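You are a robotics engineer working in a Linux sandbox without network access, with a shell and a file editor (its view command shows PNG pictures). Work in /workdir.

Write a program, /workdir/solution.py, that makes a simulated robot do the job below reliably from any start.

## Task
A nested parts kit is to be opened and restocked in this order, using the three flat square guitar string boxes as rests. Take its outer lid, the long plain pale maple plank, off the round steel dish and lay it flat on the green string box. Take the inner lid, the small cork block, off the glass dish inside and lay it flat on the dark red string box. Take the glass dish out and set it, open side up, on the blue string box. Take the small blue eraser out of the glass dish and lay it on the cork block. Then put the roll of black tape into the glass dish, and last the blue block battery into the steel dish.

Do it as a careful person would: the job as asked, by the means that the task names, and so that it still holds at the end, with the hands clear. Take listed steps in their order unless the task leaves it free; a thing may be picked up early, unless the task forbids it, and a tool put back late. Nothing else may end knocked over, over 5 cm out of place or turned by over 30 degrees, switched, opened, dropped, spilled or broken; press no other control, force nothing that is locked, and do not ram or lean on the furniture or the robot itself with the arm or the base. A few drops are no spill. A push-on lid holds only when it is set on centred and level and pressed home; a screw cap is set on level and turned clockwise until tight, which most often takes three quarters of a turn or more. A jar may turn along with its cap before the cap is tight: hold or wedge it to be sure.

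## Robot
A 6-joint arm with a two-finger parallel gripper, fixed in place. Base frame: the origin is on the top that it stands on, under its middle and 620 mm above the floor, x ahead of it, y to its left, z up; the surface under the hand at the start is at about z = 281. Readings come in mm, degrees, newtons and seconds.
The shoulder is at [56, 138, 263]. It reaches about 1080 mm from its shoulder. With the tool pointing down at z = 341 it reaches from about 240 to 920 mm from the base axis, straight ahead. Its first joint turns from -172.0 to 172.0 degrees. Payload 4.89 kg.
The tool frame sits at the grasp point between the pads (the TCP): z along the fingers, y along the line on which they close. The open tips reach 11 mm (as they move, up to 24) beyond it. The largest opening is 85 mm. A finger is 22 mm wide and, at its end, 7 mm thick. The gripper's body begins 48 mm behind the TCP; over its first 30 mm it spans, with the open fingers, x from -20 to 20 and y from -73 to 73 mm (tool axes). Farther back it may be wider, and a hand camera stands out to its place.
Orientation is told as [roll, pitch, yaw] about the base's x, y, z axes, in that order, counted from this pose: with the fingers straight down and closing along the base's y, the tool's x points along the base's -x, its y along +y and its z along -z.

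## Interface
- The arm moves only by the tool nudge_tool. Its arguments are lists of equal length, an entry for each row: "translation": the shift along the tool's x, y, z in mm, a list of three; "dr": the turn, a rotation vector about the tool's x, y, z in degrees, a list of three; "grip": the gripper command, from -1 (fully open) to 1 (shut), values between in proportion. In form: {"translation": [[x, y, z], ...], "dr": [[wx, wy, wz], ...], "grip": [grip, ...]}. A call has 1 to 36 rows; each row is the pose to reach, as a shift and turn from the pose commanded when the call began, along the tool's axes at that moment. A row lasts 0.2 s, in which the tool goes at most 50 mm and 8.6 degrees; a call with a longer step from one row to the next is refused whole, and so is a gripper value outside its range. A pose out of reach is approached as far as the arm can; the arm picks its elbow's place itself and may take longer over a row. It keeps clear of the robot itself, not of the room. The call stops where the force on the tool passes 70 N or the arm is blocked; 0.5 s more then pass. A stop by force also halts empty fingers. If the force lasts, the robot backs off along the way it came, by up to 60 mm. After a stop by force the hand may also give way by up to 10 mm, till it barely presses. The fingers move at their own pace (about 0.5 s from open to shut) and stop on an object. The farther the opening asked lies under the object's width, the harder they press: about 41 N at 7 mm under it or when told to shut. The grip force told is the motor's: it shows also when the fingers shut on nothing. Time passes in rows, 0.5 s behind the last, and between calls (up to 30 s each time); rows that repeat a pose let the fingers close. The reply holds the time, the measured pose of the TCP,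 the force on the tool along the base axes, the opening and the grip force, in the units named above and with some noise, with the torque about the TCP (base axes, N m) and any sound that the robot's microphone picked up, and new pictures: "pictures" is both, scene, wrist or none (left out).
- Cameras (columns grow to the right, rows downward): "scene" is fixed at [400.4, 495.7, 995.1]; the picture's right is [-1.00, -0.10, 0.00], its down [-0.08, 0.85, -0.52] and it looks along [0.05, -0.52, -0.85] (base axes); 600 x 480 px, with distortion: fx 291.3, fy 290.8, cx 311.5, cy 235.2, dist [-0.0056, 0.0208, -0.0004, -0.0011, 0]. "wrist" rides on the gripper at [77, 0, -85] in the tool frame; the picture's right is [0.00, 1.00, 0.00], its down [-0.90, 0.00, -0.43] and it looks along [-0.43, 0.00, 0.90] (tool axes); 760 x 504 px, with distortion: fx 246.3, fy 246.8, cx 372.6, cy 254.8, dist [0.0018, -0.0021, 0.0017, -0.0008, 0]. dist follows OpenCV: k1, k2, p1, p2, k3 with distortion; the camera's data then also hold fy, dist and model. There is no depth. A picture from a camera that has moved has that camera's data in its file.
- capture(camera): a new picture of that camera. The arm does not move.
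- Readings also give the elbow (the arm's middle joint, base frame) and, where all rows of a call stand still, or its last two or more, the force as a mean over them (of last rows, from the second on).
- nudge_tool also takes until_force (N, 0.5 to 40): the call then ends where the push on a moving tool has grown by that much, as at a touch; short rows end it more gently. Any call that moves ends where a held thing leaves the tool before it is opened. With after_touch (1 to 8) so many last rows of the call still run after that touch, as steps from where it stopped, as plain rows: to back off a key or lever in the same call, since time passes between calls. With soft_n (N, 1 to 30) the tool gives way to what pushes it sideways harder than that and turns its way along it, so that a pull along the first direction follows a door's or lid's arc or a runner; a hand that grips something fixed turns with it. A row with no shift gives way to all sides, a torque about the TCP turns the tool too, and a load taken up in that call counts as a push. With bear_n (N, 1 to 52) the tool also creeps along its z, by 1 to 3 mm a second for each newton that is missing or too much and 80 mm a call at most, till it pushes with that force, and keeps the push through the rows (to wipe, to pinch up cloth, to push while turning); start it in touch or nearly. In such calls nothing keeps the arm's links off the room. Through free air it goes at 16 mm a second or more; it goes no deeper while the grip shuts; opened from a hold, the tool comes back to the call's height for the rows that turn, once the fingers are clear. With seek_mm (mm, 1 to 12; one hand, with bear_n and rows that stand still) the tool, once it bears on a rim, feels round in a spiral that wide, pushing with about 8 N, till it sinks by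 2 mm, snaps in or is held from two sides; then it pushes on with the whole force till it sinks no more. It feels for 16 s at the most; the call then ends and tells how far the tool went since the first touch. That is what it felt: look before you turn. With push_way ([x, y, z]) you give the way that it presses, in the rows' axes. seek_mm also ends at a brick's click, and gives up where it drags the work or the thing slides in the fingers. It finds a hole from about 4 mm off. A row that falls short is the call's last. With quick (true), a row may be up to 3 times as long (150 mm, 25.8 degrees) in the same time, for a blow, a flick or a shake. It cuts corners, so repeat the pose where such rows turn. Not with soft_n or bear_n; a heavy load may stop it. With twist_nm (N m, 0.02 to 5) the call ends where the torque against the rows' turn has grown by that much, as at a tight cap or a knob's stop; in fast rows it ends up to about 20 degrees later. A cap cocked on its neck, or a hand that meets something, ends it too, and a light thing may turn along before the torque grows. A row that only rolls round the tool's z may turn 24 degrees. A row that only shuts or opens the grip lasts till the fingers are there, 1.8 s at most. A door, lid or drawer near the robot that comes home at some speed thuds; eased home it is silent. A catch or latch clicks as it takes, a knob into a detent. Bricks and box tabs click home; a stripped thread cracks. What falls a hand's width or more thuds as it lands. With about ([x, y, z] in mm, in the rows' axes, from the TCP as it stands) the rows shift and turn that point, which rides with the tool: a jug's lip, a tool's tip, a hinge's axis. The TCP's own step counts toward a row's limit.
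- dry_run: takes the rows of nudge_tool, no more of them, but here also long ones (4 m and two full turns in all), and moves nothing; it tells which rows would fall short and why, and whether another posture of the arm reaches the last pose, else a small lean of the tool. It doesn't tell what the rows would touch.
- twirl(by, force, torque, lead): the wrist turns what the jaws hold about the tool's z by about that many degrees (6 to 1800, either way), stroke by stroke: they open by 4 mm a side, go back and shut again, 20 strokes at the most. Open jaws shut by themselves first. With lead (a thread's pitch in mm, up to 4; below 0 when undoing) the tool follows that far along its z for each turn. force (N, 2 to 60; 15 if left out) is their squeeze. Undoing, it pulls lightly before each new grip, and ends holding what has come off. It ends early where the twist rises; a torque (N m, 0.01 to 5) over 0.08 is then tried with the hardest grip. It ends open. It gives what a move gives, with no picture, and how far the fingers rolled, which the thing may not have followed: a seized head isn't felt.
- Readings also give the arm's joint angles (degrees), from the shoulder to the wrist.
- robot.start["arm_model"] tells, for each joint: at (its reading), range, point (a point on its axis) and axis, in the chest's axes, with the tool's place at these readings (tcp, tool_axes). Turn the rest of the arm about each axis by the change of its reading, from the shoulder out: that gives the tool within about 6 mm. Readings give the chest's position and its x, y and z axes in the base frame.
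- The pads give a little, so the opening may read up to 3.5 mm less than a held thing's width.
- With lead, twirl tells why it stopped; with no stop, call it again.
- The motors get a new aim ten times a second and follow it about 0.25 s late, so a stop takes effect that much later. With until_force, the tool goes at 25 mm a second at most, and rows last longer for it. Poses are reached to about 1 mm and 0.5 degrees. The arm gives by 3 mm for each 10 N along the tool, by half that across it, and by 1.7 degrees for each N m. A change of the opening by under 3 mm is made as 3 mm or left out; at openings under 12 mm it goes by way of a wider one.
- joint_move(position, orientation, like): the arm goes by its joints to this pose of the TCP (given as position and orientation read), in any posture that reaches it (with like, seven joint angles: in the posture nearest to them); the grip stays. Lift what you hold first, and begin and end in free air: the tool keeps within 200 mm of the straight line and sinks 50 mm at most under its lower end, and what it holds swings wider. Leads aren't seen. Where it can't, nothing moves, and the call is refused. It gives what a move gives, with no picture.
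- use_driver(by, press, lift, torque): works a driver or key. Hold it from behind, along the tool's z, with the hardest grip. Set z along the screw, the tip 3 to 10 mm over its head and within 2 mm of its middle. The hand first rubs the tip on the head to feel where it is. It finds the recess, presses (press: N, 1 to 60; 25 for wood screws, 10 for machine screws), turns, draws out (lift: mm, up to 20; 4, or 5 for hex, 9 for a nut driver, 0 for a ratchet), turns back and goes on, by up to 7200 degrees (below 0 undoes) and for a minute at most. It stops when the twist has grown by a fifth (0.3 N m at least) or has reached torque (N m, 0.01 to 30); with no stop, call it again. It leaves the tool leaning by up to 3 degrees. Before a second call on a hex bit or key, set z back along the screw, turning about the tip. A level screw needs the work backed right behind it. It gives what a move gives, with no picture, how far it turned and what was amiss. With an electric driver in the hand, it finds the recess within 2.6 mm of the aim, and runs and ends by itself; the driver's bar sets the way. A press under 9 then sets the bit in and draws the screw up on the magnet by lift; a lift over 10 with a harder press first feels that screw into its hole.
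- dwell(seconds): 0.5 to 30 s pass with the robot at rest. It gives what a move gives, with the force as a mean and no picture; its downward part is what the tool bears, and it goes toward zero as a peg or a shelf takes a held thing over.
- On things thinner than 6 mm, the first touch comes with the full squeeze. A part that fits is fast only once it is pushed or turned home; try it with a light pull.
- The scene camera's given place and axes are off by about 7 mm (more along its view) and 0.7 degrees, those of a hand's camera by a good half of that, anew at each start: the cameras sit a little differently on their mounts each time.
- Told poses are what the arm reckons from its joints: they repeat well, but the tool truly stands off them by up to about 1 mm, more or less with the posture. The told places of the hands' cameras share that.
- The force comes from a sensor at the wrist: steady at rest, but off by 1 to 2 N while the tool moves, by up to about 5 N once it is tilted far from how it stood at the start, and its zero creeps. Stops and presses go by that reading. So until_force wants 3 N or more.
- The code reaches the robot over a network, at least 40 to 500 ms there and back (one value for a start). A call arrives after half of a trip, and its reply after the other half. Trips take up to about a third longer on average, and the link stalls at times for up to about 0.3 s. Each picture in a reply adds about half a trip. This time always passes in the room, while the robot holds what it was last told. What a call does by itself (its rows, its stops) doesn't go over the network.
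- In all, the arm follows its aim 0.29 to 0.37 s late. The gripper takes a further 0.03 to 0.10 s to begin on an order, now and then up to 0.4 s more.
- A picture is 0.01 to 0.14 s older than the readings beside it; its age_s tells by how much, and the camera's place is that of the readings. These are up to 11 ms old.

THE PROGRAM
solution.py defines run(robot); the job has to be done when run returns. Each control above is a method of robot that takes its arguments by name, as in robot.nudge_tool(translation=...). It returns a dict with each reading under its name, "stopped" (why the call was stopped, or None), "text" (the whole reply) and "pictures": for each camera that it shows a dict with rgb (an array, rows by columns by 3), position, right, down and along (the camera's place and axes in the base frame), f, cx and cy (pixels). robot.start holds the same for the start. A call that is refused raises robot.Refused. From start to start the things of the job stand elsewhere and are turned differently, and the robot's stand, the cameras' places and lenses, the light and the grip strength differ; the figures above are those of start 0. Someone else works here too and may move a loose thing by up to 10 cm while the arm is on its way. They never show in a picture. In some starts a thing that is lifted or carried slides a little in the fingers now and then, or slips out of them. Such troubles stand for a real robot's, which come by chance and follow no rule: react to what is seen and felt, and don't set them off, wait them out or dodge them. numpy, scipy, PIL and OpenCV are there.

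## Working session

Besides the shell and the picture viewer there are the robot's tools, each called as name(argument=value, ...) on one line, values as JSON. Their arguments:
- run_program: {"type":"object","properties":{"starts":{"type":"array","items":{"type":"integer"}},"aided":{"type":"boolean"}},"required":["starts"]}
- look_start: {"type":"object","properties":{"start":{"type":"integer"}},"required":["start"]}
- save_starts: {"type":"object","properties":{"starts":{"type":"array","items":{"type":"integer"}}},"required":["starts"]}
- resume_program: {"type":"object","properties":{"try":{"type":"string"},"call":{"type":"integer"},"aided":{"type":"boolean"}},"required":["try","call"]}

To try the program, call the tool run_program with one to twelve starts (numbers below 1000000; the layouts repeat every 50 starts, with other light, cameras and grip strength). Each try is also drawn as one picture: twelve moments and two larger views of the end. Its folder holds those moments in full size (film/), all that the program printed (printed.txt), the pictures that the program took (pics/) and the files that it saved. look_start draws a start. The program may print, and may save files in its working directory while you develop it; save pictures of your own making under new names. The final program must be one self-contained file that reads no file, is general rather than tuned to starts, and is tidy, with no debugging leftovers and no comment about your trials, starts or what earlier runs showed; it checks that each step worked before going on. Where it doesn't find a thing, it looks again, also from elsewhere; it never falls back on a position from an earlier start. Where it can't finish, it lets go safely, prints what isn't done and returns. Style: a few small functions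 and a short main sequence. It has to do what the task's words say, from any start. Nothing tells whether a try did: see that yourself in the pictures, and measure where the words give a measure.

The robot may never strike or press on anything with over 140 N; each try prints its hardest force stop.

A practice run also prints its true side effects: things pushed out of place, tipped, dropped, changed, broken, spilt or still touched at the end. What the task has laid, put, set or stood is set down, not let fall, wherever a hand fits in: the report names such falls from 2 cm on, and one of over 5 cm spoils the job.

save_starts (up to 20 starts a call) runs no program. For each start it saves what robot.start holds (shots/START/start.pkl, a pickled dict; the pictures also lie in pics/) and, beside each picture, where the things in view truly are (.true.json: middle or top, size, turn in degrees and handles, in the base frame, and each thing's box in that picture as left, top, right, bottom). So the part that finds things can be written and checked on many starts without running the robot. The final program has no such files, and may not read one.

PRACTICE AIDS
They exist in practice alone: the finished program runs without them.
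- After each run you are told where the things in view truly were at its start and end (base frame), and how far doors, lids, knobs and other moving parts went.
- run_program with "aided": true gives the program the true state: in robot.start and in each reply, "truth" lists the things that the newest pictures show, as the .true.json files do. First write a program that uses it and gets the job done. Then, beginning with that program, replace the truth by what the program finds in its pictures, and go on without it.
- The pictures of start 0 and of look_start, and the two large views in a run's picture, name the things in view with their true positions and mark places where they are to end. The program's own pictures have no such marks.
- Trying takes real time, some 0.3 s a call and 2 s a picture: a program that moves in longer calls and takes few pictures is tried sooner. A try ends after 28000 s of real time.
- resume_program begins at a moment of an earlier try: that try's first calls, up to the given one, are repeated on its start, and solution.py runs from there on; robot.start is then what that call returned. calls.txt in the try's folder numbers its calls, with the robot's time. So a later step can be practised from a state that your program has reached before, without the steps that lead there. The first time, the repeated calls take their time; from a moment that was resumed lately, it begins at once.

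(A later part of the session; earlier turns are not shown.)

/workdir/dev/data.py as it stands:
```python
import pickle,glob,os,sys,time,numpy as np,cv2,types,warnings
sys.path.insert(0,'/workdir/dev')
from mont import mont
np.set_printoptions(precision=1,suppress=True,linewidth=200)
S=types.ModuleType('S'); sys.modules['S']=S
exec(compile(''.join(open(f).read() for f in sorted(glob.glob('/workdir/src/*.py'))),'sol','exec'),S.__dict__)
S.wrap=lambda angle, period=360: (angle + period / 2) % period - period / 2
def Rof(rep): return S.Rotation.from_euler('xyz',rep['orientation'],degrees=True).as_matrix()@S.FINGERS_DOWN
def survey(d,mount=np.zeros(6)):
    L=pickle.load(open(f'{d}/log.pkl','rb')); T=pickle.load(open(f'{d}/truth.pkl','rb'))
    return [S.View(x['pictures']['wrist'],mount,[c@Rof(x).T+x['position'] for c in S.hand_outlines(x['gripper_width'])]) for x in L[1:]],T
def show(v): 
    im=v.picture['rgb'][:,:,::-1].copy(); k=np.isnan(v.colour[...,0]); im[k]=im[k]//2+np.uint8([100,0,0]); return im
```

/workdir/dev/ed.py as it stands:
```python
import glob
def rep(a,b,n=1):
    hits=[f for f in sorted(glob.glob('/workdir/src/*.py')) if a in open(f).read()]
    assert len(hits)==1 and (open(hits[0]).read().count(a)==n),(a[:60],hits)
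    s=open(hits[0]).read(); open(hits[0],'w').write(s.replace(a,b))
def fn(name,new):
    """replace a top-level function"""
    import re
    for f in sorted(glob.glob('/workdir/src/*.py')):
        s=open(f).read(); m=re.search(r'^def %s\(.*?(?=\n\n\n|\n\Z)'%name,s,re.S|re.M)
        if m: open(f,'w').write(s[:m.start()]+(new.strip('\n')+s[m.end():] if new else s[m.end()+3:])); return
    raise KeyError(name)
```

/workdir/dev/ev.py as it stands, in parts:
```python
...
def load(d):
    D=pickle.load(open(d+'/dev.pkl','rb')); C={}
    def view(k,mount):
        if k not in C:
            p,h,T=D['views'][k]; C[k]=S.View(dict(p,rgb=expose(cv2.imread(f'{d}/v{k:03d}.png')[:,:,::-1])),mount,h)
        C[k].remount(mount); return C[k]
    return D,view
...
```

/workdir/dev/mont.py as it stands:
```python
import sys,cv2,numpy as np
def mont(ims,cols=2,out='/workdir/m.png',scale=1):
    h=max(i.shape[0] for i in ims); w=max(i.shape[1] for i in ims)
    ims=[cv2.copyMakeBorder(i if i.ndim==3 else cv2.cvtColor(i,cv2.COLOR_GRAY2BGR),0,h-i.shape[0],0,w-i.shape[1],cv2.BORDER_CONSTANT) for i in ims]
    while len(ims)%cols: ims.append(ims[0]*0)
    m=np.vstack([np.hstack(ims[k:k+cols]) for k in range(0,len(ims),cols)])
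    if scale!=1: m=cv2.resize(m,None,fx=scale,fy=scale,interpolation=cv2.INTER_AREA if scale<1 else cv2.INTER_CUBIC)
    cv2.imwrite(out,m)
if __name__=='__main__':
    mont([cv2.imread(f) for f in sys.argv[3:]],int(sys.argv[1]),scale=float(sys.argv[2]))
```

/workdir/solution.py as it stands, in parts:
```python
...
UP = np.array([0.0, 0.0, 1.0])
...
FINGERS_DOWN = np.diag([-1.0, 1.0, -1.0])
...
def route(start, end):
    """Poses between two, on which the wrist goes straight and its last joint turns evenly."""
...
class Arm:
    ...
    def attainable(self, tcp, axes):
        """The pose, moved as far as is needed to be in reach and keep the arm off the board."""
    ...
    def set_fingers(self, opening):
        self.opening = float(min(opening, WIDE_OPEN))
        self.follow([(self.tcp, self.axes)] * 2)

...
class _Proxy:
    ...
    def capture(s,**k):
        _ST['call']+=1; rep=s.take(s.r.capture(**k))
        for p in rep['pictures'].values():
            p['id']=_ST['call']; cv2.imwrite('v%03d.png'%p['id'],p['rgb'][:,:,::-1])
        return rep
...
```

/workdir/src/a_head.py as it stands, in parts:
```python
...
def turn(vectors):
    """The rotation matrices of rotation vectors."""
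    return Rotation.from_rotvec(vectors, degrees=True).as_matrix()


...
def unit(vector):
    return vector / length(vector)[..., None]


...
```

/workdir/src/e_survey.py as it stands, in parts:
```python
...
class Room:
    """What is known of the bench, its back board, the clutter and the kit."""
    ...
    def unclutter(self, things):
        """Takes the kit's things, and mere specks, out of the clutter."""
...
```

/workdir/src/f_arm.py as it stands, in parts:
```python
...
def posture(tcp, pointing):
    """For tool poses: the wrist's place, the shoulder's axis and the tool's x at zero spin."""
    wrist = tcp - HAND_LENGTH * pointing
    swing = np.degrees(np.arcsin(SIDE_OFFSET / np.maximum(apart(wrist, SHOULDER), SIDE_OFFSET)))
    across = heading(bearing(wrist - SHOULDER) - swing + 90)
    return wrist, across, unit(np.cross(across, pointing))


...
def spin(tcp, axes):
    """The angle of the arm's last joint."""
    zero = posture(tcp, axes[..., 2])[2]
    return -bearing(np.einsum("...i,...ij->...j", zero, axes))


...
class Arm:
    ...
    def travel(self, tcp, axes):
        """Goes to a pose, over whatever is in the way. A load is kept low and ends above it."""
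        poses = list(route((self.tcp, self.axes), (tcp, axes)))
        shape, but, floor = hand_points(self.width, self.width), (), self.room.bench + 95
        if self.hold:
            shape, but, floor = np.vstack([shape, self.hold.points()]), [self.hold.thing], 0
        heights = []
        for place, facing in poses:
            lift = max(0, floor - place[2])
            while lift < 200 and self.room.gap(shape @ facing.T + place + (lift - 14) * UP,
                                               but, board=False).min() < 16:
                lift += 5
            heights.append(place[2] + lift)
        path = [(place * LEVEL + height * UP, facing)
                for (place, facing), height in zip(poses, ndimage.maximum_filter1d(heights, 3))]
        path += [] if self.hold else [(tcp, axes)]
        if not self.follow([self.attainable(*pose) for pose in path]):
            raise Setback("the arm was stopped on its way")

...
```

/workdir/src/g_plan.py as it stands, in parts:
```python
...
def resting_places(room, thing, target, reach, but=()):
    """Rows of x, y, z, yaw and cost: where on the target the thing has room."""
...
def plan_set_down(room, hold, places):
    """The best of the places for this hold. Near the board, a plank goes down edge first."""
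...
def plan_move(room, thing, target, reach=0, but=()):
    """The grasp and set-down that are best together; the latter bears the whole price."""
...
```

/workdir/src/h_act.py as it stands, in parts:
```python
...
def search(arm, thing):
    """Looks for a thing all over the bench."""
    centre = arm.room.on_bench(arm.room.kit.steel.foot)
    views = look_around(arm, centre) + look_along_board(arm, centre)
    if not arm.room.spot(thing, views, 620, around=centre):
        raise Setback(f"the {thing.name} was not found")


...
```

```bash
cd /workdir && awk -F'[][]' '$2>=170 && $2<=192' runs/021_start84/dev.txt | cut -c1-200; sed -n '172,186p' runs/021_start84/calls.txt | cut -c1-200; echo; awk -F'[][]' '$2>=100 && $2<=112' runs/021_start79/dev.txt | cut -c1-200; echo;  awk -F'[][]' '$2>=195 && $2<=232' runs/021_start106/dev.txt | cut -c1-200; echo; awk -F'[][]' '$2>=130 && $2<=145' runs/021_start85/dev.txt | cut -c1-200; python3 dev/mont.py 2 0.8 runs/021_start84/v17[3-9].png runs/021_start84/v18[0-6].png
```

```text
[171] spot tape 2 True 0.53 [606.9 340.7 293.4] 65 (50, 50, 17) err [-1.1  1.7 -0.6] yaw 0 tilt 0
[171] spot glass dish 2 True 0.42 [604.6 343.1 289.4] 0 (84, 84, 24) err [-1.4  0.1 -0.6] yaw 0 tilt 0
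[171] work_at tape True (9.6s)
[175] spot battery 2 True 0.71 [1098.5  198.7  280.4] 399 (26, 17, 45) err [ 0.5  0.7 -0.6] yaw 2 tilt 0
[175] plan_move battery>steel dish []: 73 [1082.9  193.2  319. ] lean 54 spin 168  | 77 [665.5 188.8 333. ] lean 54 spin 147 -> [678.4 199.3 294.4] 399 (0.2s)
[178] spot battery 1 True 0.68 [1099.8  198.3  280.4] 28 (26, 17, 45) err [ 1.8  0.3 -0.6] yaw -9 tilt 0
[179]    nudge 3  [1013.3, 168.5, 373.5] [0.1, 54.2, -160.6] F [0.7, -2.0, -2.5] w 41.7  
[180]    nudge 3  [1048.3, 181.7, 344.7] [-0.2, 53.7, -160.8] F [0.0, -2.3, -1.9] w 41.7  
[181]    nudge 13 4 [1083.5, 193.0, 319.3] [-0.1, 53.8, -160.7] F [-0.3, -2.5, -2.3] w 41.7  
[182]    nudge 3  [1083.4, 192.9, 319.6] [-0.2, 53.8, -160.8] F [0.0, -2.4, -1.3] w 17.6  
[183] pick done (32.6s)
[185] spot steel dish 1 True 0.79 [630.  204.9 280.4] 0 (148, 148, 42) err [-2.   0.9 -0.6] yaw 0 tilt 0
[187]    nudge 16 4 [642.5, 194.9, 333.9] [0.2, 54.0, -40.6] F [-2.8, -0.3, 1.1] w 17.6 stopped in row 11: the force on the tool changed by as much as was asked; the commanded pose now lies on the r 
[188]    nudge 3  [642.5, 194.9, 333.9] [0.2, 54.0, -40.6] F [-3.2, -0.1, 0.5] w 32.4  
[189]    nudge 8 8 [657.0, 180.6, 348.4] [0.2, 54.0, -40.6] F [-3.2, 0.3, -0.2] w 32.4  
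[191]    nudge 3  [684.3, 159.5, 375.7] [0.4, 53.7, -40.5] F [-3.2, -0.1, 0.2] w 85.0  
[191] set_down done (31.7s)
[191] work_at battery False (81.0s)
172 390.3 s nudge_tool
173 390.5 s capture
174 392.7 s nudge_tool
175 392.9 s capture
176 402.7 s nudge_tool
177 406.8 s nudge_tool
178 406.9 s capture
179 409.4 s nudge_tool
180 410.9 s nudge_tool
181 414.3 s nudge_tool
182 416.2 s nudge_tool
183 418.0 s nudge_tool
184 423.8 s nudge_tool
185 424.0 s capture
186 426.6 s nudge_tool

[102] spot glass dish 2 True 0.33 [679.3 198.7 294.8] 0 (84, 84, 24) err [-0.7 -0.3 -0.2] yaw 0 tilt 0
[102] plan_move glass dish>blue box []: 20 [648.4 172.8 325.5] lean 0 spin 54  | 25 [459.1 274.2 320.5] lean 0 spin -162 -> [459.1 234.  289.8] 0 (0.2s)
[104] spot glass dish 1 True 0.27 [679.  198.7 294.8] 0 (84, 84, 24) err [-1.  -0.3 -0.2] yaw 0 tilt 0
[105]    nudge 3  [648.5, 172.6, 443.5] [0.0, 0.0, -50.0] F [0.3, -0.6, -0.6] w 19.5  
[107]    nudge 13 4 [648.1, 172.7, 325.4] [0.0, 0.0, -50.0] F [-0.3, 0.0, 0.2] w 19.5  
[108]    nudge 3  [648.5, 173.0, 326.1] [0.3, 0.0, -50.0] F [-1.0, -0.3, 2.9] w 4.3  
[109] pick done (20.0s)
[110]    nudge 9  [538.2, 226.9, 389.6] [0.0, -0.3, -5.6] F [0.2, -0.4, -0.1] w 0.0 stopped in row 9: the held thing left the tool; the commanded pose is now the measured one 
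[110] set_down SETBACK the glass dish slipped out of the fingers
[110] work_at SETBACK the glass dish slipped out of the fingers

[196] spot battery 2 True 0.75 [1059.1   -3.4  281. ] 118 (26, 17, 45) err [ 2.1 -1.4  0. ] yaw 8 tilt 0
[196] plan_move battery>steel dish []: 50 [1054.6   -0.6  315.7] lean 42 spin 22  | 52 [678.1 202.5 329.7] lean 42 spin 80 -> [680.7 197.8 295. ] 118 (0.2s)
[198] spot battery 1 True 0.81 [1060.4   -4.2  281. ] 120 (26, 17, 45) err [ 3.4 -2.2  0. ] yaw 10 tilt 0 BAD
[199]    nudge 3  [1002.4, 32.0, 383.3] [0.0, -42.0, -31.9] F [0.7, -0.4, -0.9] w 43.5  
[200]    nudge 3  [1029.5, 14.9, 349.0] [0.0, -42.0, -31.9] F [0.2, -0.7, -0.6] w 43.5  
[201]    nudge 13 4 [1054.1, 0.1, 315.9] [0.0, -42.0, -31.9] F [0.8, -0.9, -0.3] w 43.5  
[202]    nudge 3  [1054.1, 0.1, 316.2] [-0.1, -42.1, -31.9] F [0.8, -0.8, 0.0] w 29.6  
[203] pick done (22.7s)
[204]    nudge 21  [929.6, 61.1, 381.9] [0.2, -40.1, -17.7] F [1.5, -0.8, -0.2] w 0.0 stopped in row 8: the held thing left the tool; the commanded pose is now the measured one 
[204] set_down SETBACK the battery slipped out of the fingers
[204] work_at SETBACK the battery slipped out of the fingers
[209] spot battery 2 True 0.53 [979.4  81.  281. ] 74 (45, 17, 26) err [ 1.4 -3.   0. ] yaw -1 tilt 90
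[213] spot battery 2 True 0.98 [979.3  80.8 281. ] 256 (45, 17, 26) err [ 1.3 -3.2  0. ] yaw 1 tilt 90
[213] plan_move battery>steel dish []: 63 [976.4  79.4 311.6] lean 13 spin -5  | 64 [677.8 197.8 325.6] lean 12 spin 6 -> [680.7 197.8 295. ] 271 (0.4s)
[215] spot battery 1 True 0.56 [978.2  83.2 281. ] 255 (45, 17, 26) err [ 0.2 -0.8  0. ] yaw 0 tilt 90
[216]    nudge 3  [939.8, 67.7, 408.3] [6.1, -11.9, -0.6] F [0.4, 0.2, -0.3] w 69.4  
[217]    nudge 3  [967.2, 74.4, 355.1] [6.1, -11.9, -0.6] F [0.1, -0.4, 0.0] w 69.4  
[218]    nudge 13 4 [976.1, 79.4, 311.9] [6.1, -11.9, -0.6] F [0.0, -0.2, -0.5] w 69.4  
[219]    nudge 3  [976.0, 79.4, 312.4] [6.0, -12.0, -0.5] F [0.5, -0.2, 2.6] w 50.7  
[220] pick done (26.9s)
[222] spot steel dish 1 True 1.01 [681.3 198.3 281. ] 0 (148, 148, 42) err [ 1.3 -1.7  0. ] yaw 0 tilt 0
[224]    nudge 17 4 [678.7, 198.0, 327.7] [0.0, -11.7, 0.4] F [0.2, -0.3, -0.8] w 50.0 stopped in row 11: the force on the tool changed by as much as was asked; the commanded pose now lies on the r 
[225]    nudge 3  [678.7, 198.0, 327.8] [0.0, -11.7, 0.4] F [0.3, 0.0, -0.2] w 59.8  
[226]    nudge 8 8 [673.6, 198.3, 352.5] [0.0, -11.7, 0.4] F [0.2, -0.4, 0.0] w 59.8  
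[228]    nudge 3  [664.1, 197.6, 396.4] [0.0, -11.8, 0.4] F [0.2, -0.6, -0.7] w 85.3  
[228] set_down done (25.6s)
[228] work_at battery False (91.3s)
[232] spot battery 2 True 0.59 [681.1 199.2 295. ] -107 (45, 17, 26) err [ 0.1 -0.8  0. ] yaw 50 tilt 90
[232] spot steel dish 2 True 1.06 [680.4 199.3 281. ] 0 (148, 148, 42) err [ 0.4 -0.7  0. ] yaw 0 tilt 0
[232] work_at battery True (9.4s)

[130] spot eraser 1 True 1.29 [471.9 150.  293.3] 16 (36, 9, 4) err [-0.1 -0.  -0.7] yaw 1 tilt 0
[131]    nudge 3  [471.8, 149.6, 414.0] [-0.1, -0.1, 15.0] F [0.2, 0.2, 0.2] w 25.3  
[132]    nudge 3  [472.5, 149.8, 363.7] [-0.1, 0.0, 15.0] F [-0.1, 0.2, 0.0] w 25.3  
[133]    nudge 14 4 [471.9, 150.3, 317.6] [-0.1, 0.1, 15.0] F [0.0, -0.3, 1.3] w 25.3 stopped in row 14: the force on the tool changed by as much as was asked; the commanded pose now lies on the r 
[135]    nudge 3  [471.8, 150.6, 318.4] [-0.1, 0.0, 15.0] F [-0.1, -0.1, -0.3] w 9.0  
[136] pick done (23.5s)
[138] spot cork block 1 True 1.17 [504.8 359.2 289.3] 14 (80, 50, 12) err [-1.2  0.2 -0.7] yaw -1 tilt 0
[139]    nudge 7  [505.1, 358.8, 346.7] [0.0, -0.4, 15.0] F [0.1, 0.1, 0.0] w 0.0 stopped in row 7: the held thing left the tool; the commanded pose is now the measured one 
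[139] set_down SETBACK the eraser slipped out of the fingers
[139] work_at SETBACK the eraser slipped out of the fingers
[143] spot eraser 2 True 1.05 [517.9 361.8 301.3] 15 (36, 9, 4) err [-1.1 -0.2 -0.7] yaw 0 tilt 0
[143] spot cork block 2 True 1.17 [505.  359.9 289.3] 15 (80, 50, 12) err [-1.   0.9 -0.7] yaw 0 tilt 0
[143] work_at eraser True (11.6s)
```

View /workdir/m.png

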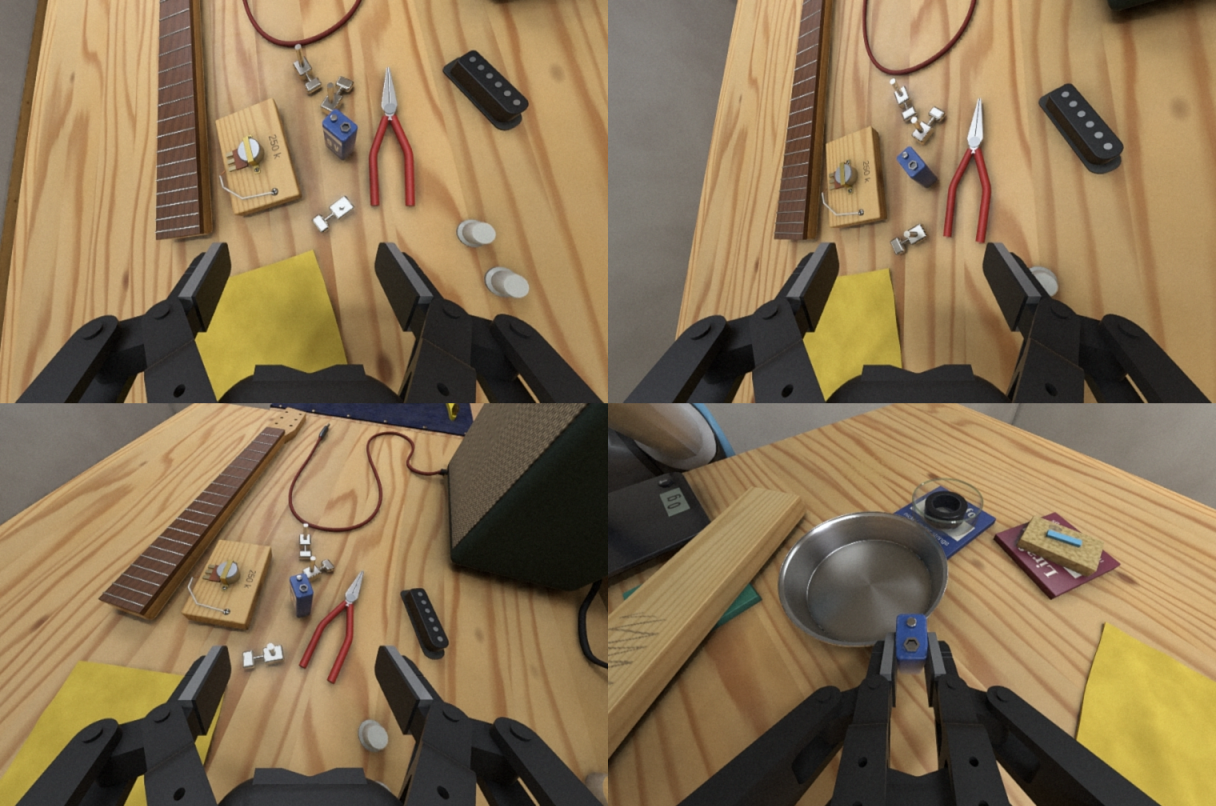

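```bash
cd /workdir/dev && cat > rm.py <<'E'
from data import *
def room_at(d,call):
    d='/workdir/runs/'+d; P=pickle.load(open(d+'/dev.pkl','rb')); room=S.Room()
    room.bench,room.normal,room.offset,room.grid,room.heights=P['room']
    s=[s for s in P['spots'] if s['call']>=call][0]
    for k,(size,foot,yaw) in s['state'].items():
        t=getattr(room.kit,k); t.foot=None if foot is None else foot.copy(); t.yaw=yaw; t.size=size
    o=(room.kit.steel.foot-S.SHOULDER)*S.LEVEL; room.along=S.unit(o-o@room.normal*room.normal)
    room.end=float([l for l in open(d+'/dev.txt') if 'find_bench_end' in l][-1].split()[2]); room.unclutter([])
    room.bare=np.ones(room.heights.shape,bool)
    return room,P
class Fake:
    Refused=KeyError
    def __init__(s,p,o,w): s.start=dict(position=p,orientation=o,gripper_width=w)
def arm_at(room,p,o,w):
    a=S.Arm(Fake(p,o,w)); a.room=room; a.path=[]
    def follow(poses,*x,**k):
        a.path+=poses; a.tcp,a.axes=poses[-1]; return True
    a.follow=follow; return a
E
cat > t14.py <<'E'
from rm import *
room,P=room_at('021_start84',178); k=room.kit
g,p=S.plan_move(room,k.battery,k.steel); print(g.tcp,p.tcp,g.price,p.price)
a=arm_at(room,g.tcp+15*S.UP,[0,0,0],17); a.axes=g.axes; a.hold=g.hold
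p=S.plan_set_down(room,g.hold,S.resting_places(room,k.battery,k.steel,37))
axes=S.turn(p.thing.yaw*S.UP)@g.hold.axes.T
a.travel(k.steel.top-axes@(78,0,60+.4*148),axes)
for t,ax in [(g.tcp,g.axes)]+a.path:
    w,ac,b=S.posture(t,ax[:,2]); w1=w+100*b; print(t,'w1',w1,'cap',w1+58*b,'low %.0f'%((w1+58*b)[2]-39*np.hypot(*b[:2])),'spin %.0f'%S.spin(t,ax),'cam',t+ax@S.CAMERA)
E
python3 t14.py; grep -m3 "" ../runs/021_start84/calls.txt; ls ../runs/021_start84/film
```

```text
[1082.9  193.2  319. ] [665.5 188.8 333. ] 72.97380145610468 77.37611996233265
[1082.9  193.2  319. ] w1 [837.  129.  382.1] cap [801.6 129.3 336.2] low 312 spin 168 cam [1060.7  185.5  431.3]
[1082.9  193.2  354. ] w1 [837.  129.  417.1] cap [801.6 129.3 371.2] low 347 spin 168 cam [1060.7  185.5  466.3]
[1058.7  189.4  368.6] w1 [813.6 122.7 432.3] cap [777.9 123.3 386.5] low 363 spin 166 cam [1036.4  182.4  480.9]
[1034.5  185.5  368.6] w1 [790.2 116.5 432.9] cap [754.2 117.3 387.4] low 363 spin 165 cam [1012.   179.3  480.9]
[1010.2  181.6  368.6] w1 [766.8 110.3 433.5] cap [730.5 111.5 388.2] low 364 spin 163 cam [987.5 176.  480.9]
[985.9 177.7 368.4] w1 [743.3 104.1 433.9] cap [706.8 105.7 388.9] low 364 spin 161 cam [963.  172.8 480.6]
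[961.6 173.8 357.9] w1 [719.9  98.  424.1] cap [683.  100.  379.3] low 355 spin 159 cam [938.4 169.4 470.1]
[937.3 169.9 357.9] w1 [696.4  91.9 424.7] cap [659.2  94.4 380.3] low 355 spin 157 cam [913.7 165.9 470.1]
[912.9 166.  357.7] w1 [672.9  86.  425.2] cap [635.3  88.9 381.1] low 356 spin 155 cam [889.1 162.4 469.8]
[888.4 162.1 357.5] w1 [649.3  80.1 425.6] cap [611.4  83.6 381.9] low 356 spin 154 cam [864.4 158.7 469.6]
[864.  158.1 357.3] w1 [625.7  74.3 426.1] cap [587.4  78.4 382.8] low 357 spin 152 cam [839.7 155.  469.3]
[839.5 154.2 357. ] w1 [602.1  68.6 426.7] cap [563.3  73.3 383.8] low 358 spin 150 cam [814.9 151.1 469. ]
[815.  150.2 356.8] w1 [578.4  63.  427.3] cap [539.2  68.4 384.9] low 358 spin 148 cam [790.2 147.1 468.8]
[790.4 146.2 356.6] w1 [554.6  57.5 428. ] cap [515.   63.8 386.2] low 359 spin 146 cam [765.5 142.9 468.5]
[765.8 144.2 395.9] w1 [530.9  54.  468.3] cap [490.8  60.9 427. ] low 400 spin 145 cam [740.9 140.6 507.8]
[741.2 146.2 395.9] w1 [507.3  53.9 469. ] cap [466.8  61.4 428.2] low 400 spin 144 cam [716.3 142.1 507.8]
[716.6 150.1 395.9] w1 [483.8  55.7 469.6] cap [442.9  63.5 429.2] low 401 spin 143 cam [691.9 145.4 507.8]
[691.9 152.  400.3] w1 [460.1  55.8 474.8] cap [418.8  64.2 435. ] low 407 spin 142 cam [667.6 146.4 512.2]
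[667.2 155.9 400.3] w1 [436.5  57.7 475.5] cap [394.8  66.5 436.2] low 408 spin 141 cam [643.4 149.2 512.3]
[642.5 157.8 400.3] w1 [412.7  58.1 476.5] cap [370.5  67.6 437.9] low 409 spin 140 cam [619.5 149.7 512.3]
[617.8 159.6 400. ] w1 [388.9  58.7 477.4] cap [346.2  68.9 439.5] low 410 spin 140 cam [595.9 149.8 512.2]
[593.  163.4 399.8] w1 [365.2  61.  478.2] cap [322.   71.9 441.1] low 411 spin 140 cam [572.7 151.4 512.1]
[568.2 165.2 364.4] w1 [341.3  61.9 444.3] cap [297.5  73.9 408.1] low 378 spin 140 cam [550.1 150.3 476.6]
1 0.1 s capture
2 3.8 s nudge_tool
3 4.1 s capture
00_0s.png
01_13s.png
02_52s.png
03_68s.png
04_101s.png
05_156s.png
06_199s.png
07_239s.png
08_299s.png
09_351s.png
10_434s.png
11_485s.png
```

```bash
cd /workdir/dev && sed -i 's/^axes=S.turn.*/axes=Rof(dict(orientation=[0,54,-40.6]))/' t14.py && python3 t14.py; python3 - <<'E'
import pickle,numpy as np
P=pickle.load(open('/workdir/runs/021_start84/dev.pkl','rb'))
for k in sorted(P['views']):
    if 160<k<190: print(k,P['views'][k][0]['position'],P['views'][k][0]['along'],P['views'][k][2]['steel parts dish']['centre'],P['views'][k][2]['steel parts dish'].get('box'))
E
```

```text
[1082.9  193.2  319. ] [665.5 188.8 333. ] 72.97380145610468 77.37611996233265
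[1082.9  193.2  319. ] w1 [837.  129.  382.1] cap [801.6 129.3 336.2] low 312 spin 168 cam [1060.7  185.5  431.3]
[1082.9  193.2  358.8] w1 [837.  129.  421.9] cap [801.6 129.3 375.9] low 352 spin 168 cam [1060.7  185.5  471.1]
[1077.1  192.4  358.8] w1 [835.3 122.8 431.1] cap [797.9 123.3 386.8] low 362 spin 161 cam [1056.5  190.4  471.6]
[1070.2  191.9  358.8] w1 [833.3 116.6 441. ] cap [793.8 117.5 398.6] low 372 spin 155 cam [1051.   195.2  471.8]
[1062.1  191.7  368.2] w1 [831.1 110.5 461.1] cap [789.4 111.7 420.8] low 393 spin 148 cam [1043.9  199.5  481.2]
[1052.4  191.9  368.2] w1 [828.7 104.4 472.4] cap [784.6 106.1 434.8] low 405 spin 141 cam [1035.4  203.2  481. ]
[1041.2  192.2  372.8] w1 [826.2  98.4 489.1] cap [779.6 100.6 454.6] low 423 spin 134 cam [1025.3  206.3  485.5]
[1028.3  192.6  372.8] w1 [823.6  92.5 501.7] cap [774.5  95.2 470.9] low 438 spin 127 cam [1013.8  208.6  485.4]
[1013.8  192.8  372.8] w1 [821.1  86.7 514.8] cap [769.7  89.9 488.2] low 454 spin 121 cam [1001.   210.   485.4]
[997.6 192.8 372.5] w1 [819.   80.8 527.9] cap [765.3  84.6 506.2] low 470 spin 114 cam [987.1 210.3 485.4]
[980.  192.2 372.3] w1 [817.4  75.  540.9] cap [761.9  79.4 524.7] low 487 spin 107 cam [972.2 209.5 485.4]
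[961.3 190.9 362.1] w1 [816.8  69.2 543.4] cap [759.9  74.1 533.3] low 495 spin 100 cam [956.8 207.5 475.5]
[941.9 188.6 361.9] w1 [817.2  63.3 555.1] cap [759.6  68.7 551.4] low 512 spin 94 cam [941.1 204.3 475.5]
[922.3 185.3 361.7] w1 [818.9  57.3 565.4] cap [761.3  63.2 568.3] low 529 spin 87 cam [925.3 199.8 475.4]
[897.1 182.5 361.3] w1 [815.8  52.7 573.7] cap [758.9  58.9 583. ] low 545 spin 80 cam [903.7 195.9 475. ]
[872.5 182.8 360.9] w1 [813.7  51.7 579.8] cap [758.1  57.8 595. ] low 557 spin 74 cam [882.5 194.7 474.5]
[849.1 184.1 360.5] w1 [812.4  52.4 583.8] cap [758.5  58.3 604.4] low 568 spin 68 cam [861.9 194.5 474. ]
[825.1 182.6 360. ] w1 [809.7  51.4 586.1] cap [757.9  57.1 611.5] low 576 spin 61 cam [840.1 191.  473.4]
[804.6 182.6 359.6] w1 [809.3  52.2 586.6] cap [759.8  57.6 616.3] low 583 spin 55 cam [821.1 188.6 473. ]
[785.7 180.1 359.2] w1 [809.2  51.2 586. ] cap [762.1  56.5 619.4] low 588 spin 48 cam [803.2 183.1 472.6]
[770.4 177.2 358.9] w1 [811.   50.3 584.3] cap [766.3  55.4 621. ] low 591 spin 42 cam [788.3 176.7 472.2]
[754.4 174.2 358.6] w1 [810.7  49.5 581.9] cap [768.4  54.4 621.2] low 593 spin 35 cam [772.6 169.4 471.7]
[741.8 171.1 358.3] w1 [812.3  48.8 578.8] cap [772.2  53.4 620.5] low 593 spin 28 cam [759.9 161.4 471.1]
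[732.5 170.  353.1] w1 [815.5  49.9 570.5] cap [777.5  54.2 614.1] low 588 spin 22 cam [750.3 154.7 465.4]
161 [586.8 333.8 491.7] [ 0.4902  0.1809 -0.8526] [680.0, 200.0, 302.0] None
169 [584.1 363.5 498.7] [ 0.4031  0.1494 -0.9029] [680.0, 200.0, 302.0] None
171 [607.7 278.3 493.3] [ 0.4007  0.2555 -0.8799] [680.0, 200.0, 302.0] None
173 [1008.9  205.1  482.7] [ 0.167   0.192  -0.9671] [680.0, 200.0, 302.0] None
175 [1032.4  130.3  482.3] [ 0.1516  0.3936 -0.9067] [680.0, 200.0, 302.0] None
178 [990.2 160.7 486.4] [ 0.4534  0.1595 -0.8769] [680.0, 200.0, 302.0] None
185 [749.4 155.5 466.3] [-0.3621  0.3106 -0.8789] [632.0, 204.0, 302.0] None
```

```bash
cd /workdir && grep -A3 "SETBACK the fingers missed" runs/021_start81/dev.txt | tail -3 | cut -c1-150; grep "spot tape" runs/021_start81/dev.txt | head -4 | cut -c1-120; cat src/*.py > solution.py; cat >> solution.py <<'E'

def run(robot):
    arm=Arm(robot); n=[0]
    def see(tag):
        r=robot.capture(camera='scene'); tr=r['truth']; tr=tr['things'] if isinstance(tr,dict) else tr
        cv2.imwrite('s%02d.png'%n[0],r['pictures']['scene']['rgb'][:,:,::-1]); n[0]+=1
        print(n[0]-1,tag,arm.tcp,[t['centre'] for t in tr if 'steel' in t['name']],r.get('joint angles'))
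    R=lambda o:Rotation.from_euler('xyz',o,degrees=True).as_matrix()@FINGERS_DOWN
    see('start')
    P=[arm.attainable(*p) for p in route((arm.tcp,arm.axes),(np.array([1013.3,168.5,373.5]),R([0,54,-160.7])))]
    for k in range(0,len(P),10): arm.follow(P[k:k+10]); see('way')
    arm.set_fingers(42)
    arm.follow([(np.array([1082.9,193.2,319]),R([0,54,-160.7]))],pace=10); see('grasp')
    arm.set_fingers(0); arm.follow([arm.attainable(arm.tcp+40*UP,arm.axes)],pace=5); see('lift')
    P=[arm.attainable(*p) for p in route((arm.tcp,arm.axes),(np.array([732.5,170,358]),R([0,54,-40.6])))]
    for k in range(0,len(P),4): arm.follow(P[k:k+4]); see('back')
E
```

```text
[188] spot tape 2 True 0.92 [830.9  23.  280.8] 90 (50, 50, 17) err [-0.1 -1.  -0.2] yaw 0 tilt 0
[192] spot tape 2 True 1.01 [831.1  23.4 280.8] 135 (50, 50, 17) err [ 0.1 -0.6 -0.2] yaw 0 tilt 0
[192] plan_move tape>glass dish []: 0 [836.4  43.5 311.6] lean 0 spin 8  | 76 [479.1 246.3 324.6] lean 0 spin -16 -> [489.5 228.3 293.8] 30 (0.3s)
[48] spot tape 20 True 0.64 [885.8  32.2 280.8] 45 (50, 50, 17) err [-0.2 -0.8 -0.2] yaw 0 tilt 0
[174] spot tape 2 True 1.02 [885.8  32.8 280.8] 45 (50, 50, 17) err [-0.2 -0.2 -0.2] yaw 0 tilt 0
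[176] spot tape 1 True 0.74 [887.1  32.6 280.8] 90 (50, 50, 17) err [ 1.1 -0.4 -0.2] yaw 0 tilt 0
[188] spot tape 2 True 0.92 [830.9  23.  280.8] 90 (50, 50, 17) err [-0.1 -1.  -0.2] yaw 0 tilt 0
```

resume_program(try="021_start84", call=175, aided=true)

```text
start 84: the program ran to its end; ended at 433 s after 29 calls; force stops 0; side effects: battery is still touched; picture: runs/022_start84/film.png
truly, at the start (base frame, mm): maple blank middle [680.0, 200.0, 342.0], turned 180.0 degrees; green string box middle [519.0, 58.0, 286.0], turned 93.0 degrees; red string box middle [731.0, 402.0, 286.0], turned 164.0 degrees; glass dish middle [680.0, 200.0, 307.0], turned 180.0 degrees; blue string box middle [605.0, 341.0, 286.0], turned 2.0 degrees; black insulating tape middle [943.0, 34.0, 290.0], turned -172.0 degrees; block battery middle [1098.0, 198.0, 305.0], turned -143.0 degrees; steel parts dish middle [680.0, 200.0, 302.0], turned 180.0 degrees; kitchen scale tare button middle [305.0, 86.0, 300.0], slid to -0.0 (shut 0.0, open 2.0)
truly, at the end (base frame, mm): maple blank middle [532.0, 67.0, 301.0], turned 123.0 degrees; green string box middle [519.0, 58.0, 285.0], turned 93.0 degrees; cork sanding block middle [731.0, 402.0, 296.0], turned -165.0 degrees; red string box middle [731.0, 402.0, 286.0], turned 164.0 degrees; glass dish middle [606.0, 343.0, 302.0], turned -161.0 degrees; blue string box middle [605.0, 341.0, 286.0], turned 2.0 degrees; blue fret eraser middle [731.0, 402.0, 304.0], turned -159.0 degrees; black insulating tape middle [608.0, 339.0, 303.0], turned -164.0 degrees; block battery middle [721.0, 179.0, 344.0], turned -41.0 degrees; steel parts dish middle [633.0, 191.0, 302.0], turned 165.0 degrees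; spare control knob middle [920.0, 100.0, 288.0], turned 180.0 degrees; yellow polishing cloth middle [907.0, 297.0, 283.0], its own corners [[967.0, 387.0, 282.0], [815.0, 357.0, 283.0], [853.0, 209.0, 284.0], [999.0, 237.0, 283.0]], 97% lying open; spare control knob middle [960.0, 88.0, 288.0], turned 180.0 degrees; spare control knob middle [1000.0, 100.0, 288.0], turned 180.0 degrees; spare machine head middle [1030.0, 214.0, 297.0], turned 120.0 degrees; lab beaker middle [515.0, -70.0, 329.0], turned 180.0 degrees
truly, parts that move: kitchen scale tare button slides from 0 (shut) to 2 (open) mm: -0 at the start, -0 to -0 on the way, -0 at the end; white jig wire turns from -8 (shut) to 22 (open) degrees: 12 at the start, 12 to 12 on the way, 12 at the end; red pliers handle turns from 0 (shut) to 32 (open) degrees: -0 at the start, -0 to -0 on the way, -0 at the end
0 start [1017.3  174.6  377.1] [[680.0, 200.0, 302.0]] None
1 way [1017.2  174.2  376.2] [[680.0, 200.0, 302.0]] None
2 way [1017.5  172.7  376. ] [[680.0, 200.0, 302.0]] None
3 way [1017.1  171.5  374.4] [[680.0, 200.0, 302.0]] None
4 way [1014.4  170.3  373.8] [[680.0, 200.0, 302.0]] None
5 way [1013.4  168.1  373.4] [[680.0, 200.0, 302.0]] None
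6 grasp [1082.7  193.4  319.7] [[680.0, 200.0, 302.0]] None
7 lift [1083.4  193.3  359.1] [[680.0, 200.0, 302.0]] None
8 back [1053.4  201.1  359.6] [[680.0, 200.0, 302.0]] None
9 back [991.1 213.3 359.2] [[680.0, 200.0, 302.0]] None
10 back [903.8 221.3 358.5] [[680.0, 200.0, 302.0]] None
11 back [817.  208.2 357.9] [[680.0, 200.0, 302.0]] None
12 back [755.2 184.6 358. ] [[656.0, 195.0, 302.0]] None
13 back [732.4 169.  358.4] [[633.0, 191.0, 302.0]] None
```

```bash
cd /workdir/dev && python3 - <<'E'
from ed import *
rep('''        poses = list(route((self.tcp, self.axes), (tcp, axes)))
''','''        poses = [self.attainable(*pose) for pose in route((self.tcp, self.axes), (tcp, axes))]
''')
E
cd .. && python3 - <<'E'
import cv2,sys
sys.path.insert(0,'dev')
from mont import mont
mont([cv2.imread('runs/'+f)[20:340,160:600] for f in ['021_start79/v112.png','021_start79/v114.png','021_start79/v118.png','021_start106/v196.png','021_start106/v209.png','021_start106/v213.png']],3)
E
```

```text
(no output)
```

View /workdir/m.png

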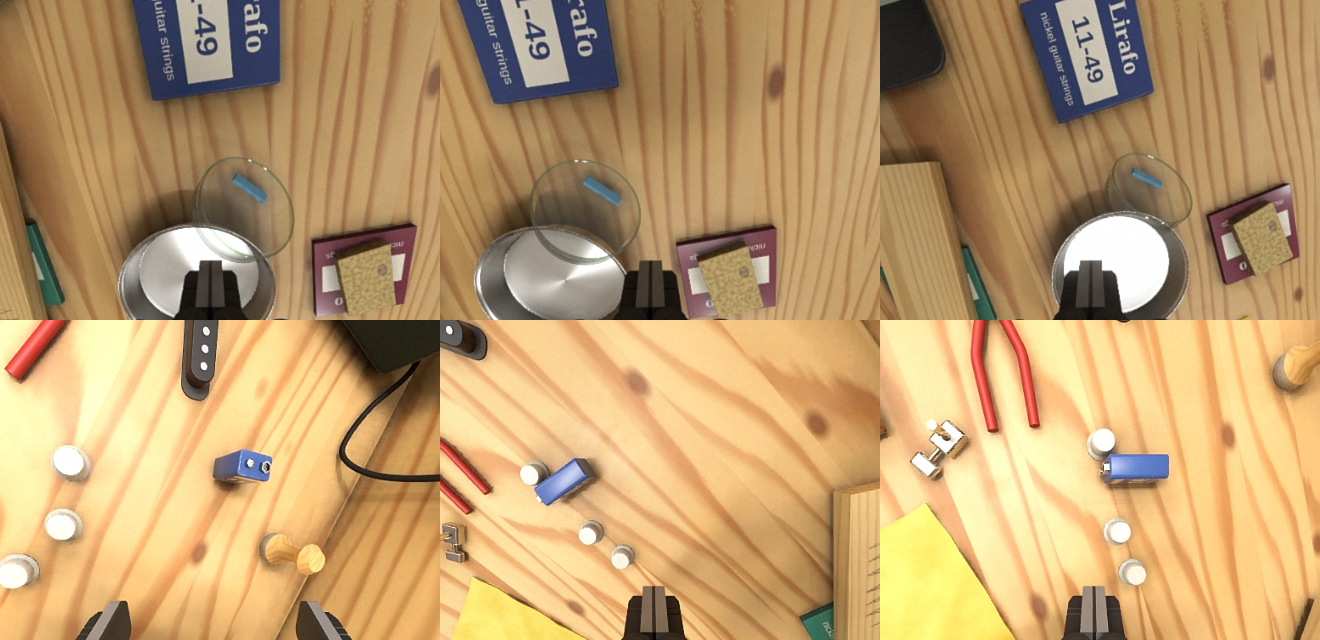

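```bash
cd /workdir && cp -r src /tmp/src_pre_tilt && cd dev && python3 - <<'E'
import re,glob,numpy as np,collections
D=collections.defaultdict(list)
for f in glob.glob('/workdir/runs/0[12][0-9]*/dev.txt'):
    if f<'/workdir/runs/017': continue
    plan=None; picked=False
    for l in open(f):
        m=re.search(r'plan_move (.*?)>(.*?) \[.*\| \d+ \[\s*(\S+)\s+(\S+)\s+(\S+?)\s*\]',l)
        if m: plan=(m[1],float(m[5])); picked=False
        if 'pick done' in l: picked=True
        m=re.search(r'nudge \d+ 4 \[(\S+), (\S+), (\S+)\]',l)
        if m and picked and plan: D[plan[0]].append((round(float(m[3])-plan[1],1),f[14:-8])); picked=False
for k,v in D.items(): v.sort(); print(k,len(v),v[:2],np.median([x[0] for x in v]),v[-4:])
E
```

```text
maple plank 49 [(-0.5, '020_start54'), (-0.3, '021_start103')] 0.5 [(1.5, '017_start31'), (1.7, '017_start9'), (6.0, '017_start83'), (7.4, '021_start81')]
cork block 48 [(-0.5, '017_start2'), (-0.4, '021_start105')] 0.3 [(1.0, '018_start19'), (1.2, '017_start31'), (2.8, '020_start62'), (8.8, '018_start17')]
glass dish 47 [(0.9, '018_start21'), (1.7, '021_start81')] 2.9 [(4.6, '018_start32'), (5.4, '021_start105'), (6.1, '020_start83'), (14.4, '017_start77')]
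eraser 46 [(-0.5, '017_start2'), (-0.4, '017_start50')] 0.0 [(0.3, '019_start14'), (0.3, '021_start105'), (0.4, '017_start10'), (0.4, '018_start24')]
tape 61 [(-6.8, '017_start10'), (-6.3, '018_start32')] 0.2 [(1.0, '018_start24'), (1.0, '021_start128'), (1.5, '021_start85'), (2.1, '017_start34')]
battery 46 [(-1.3, '018_start22'), (-0.5, '020_start37')] 0.4 [(4.4, '021_start110'), (6.4, '017_start83'), (8.8, '018_start32'), (12.7, '020_start62')]
```

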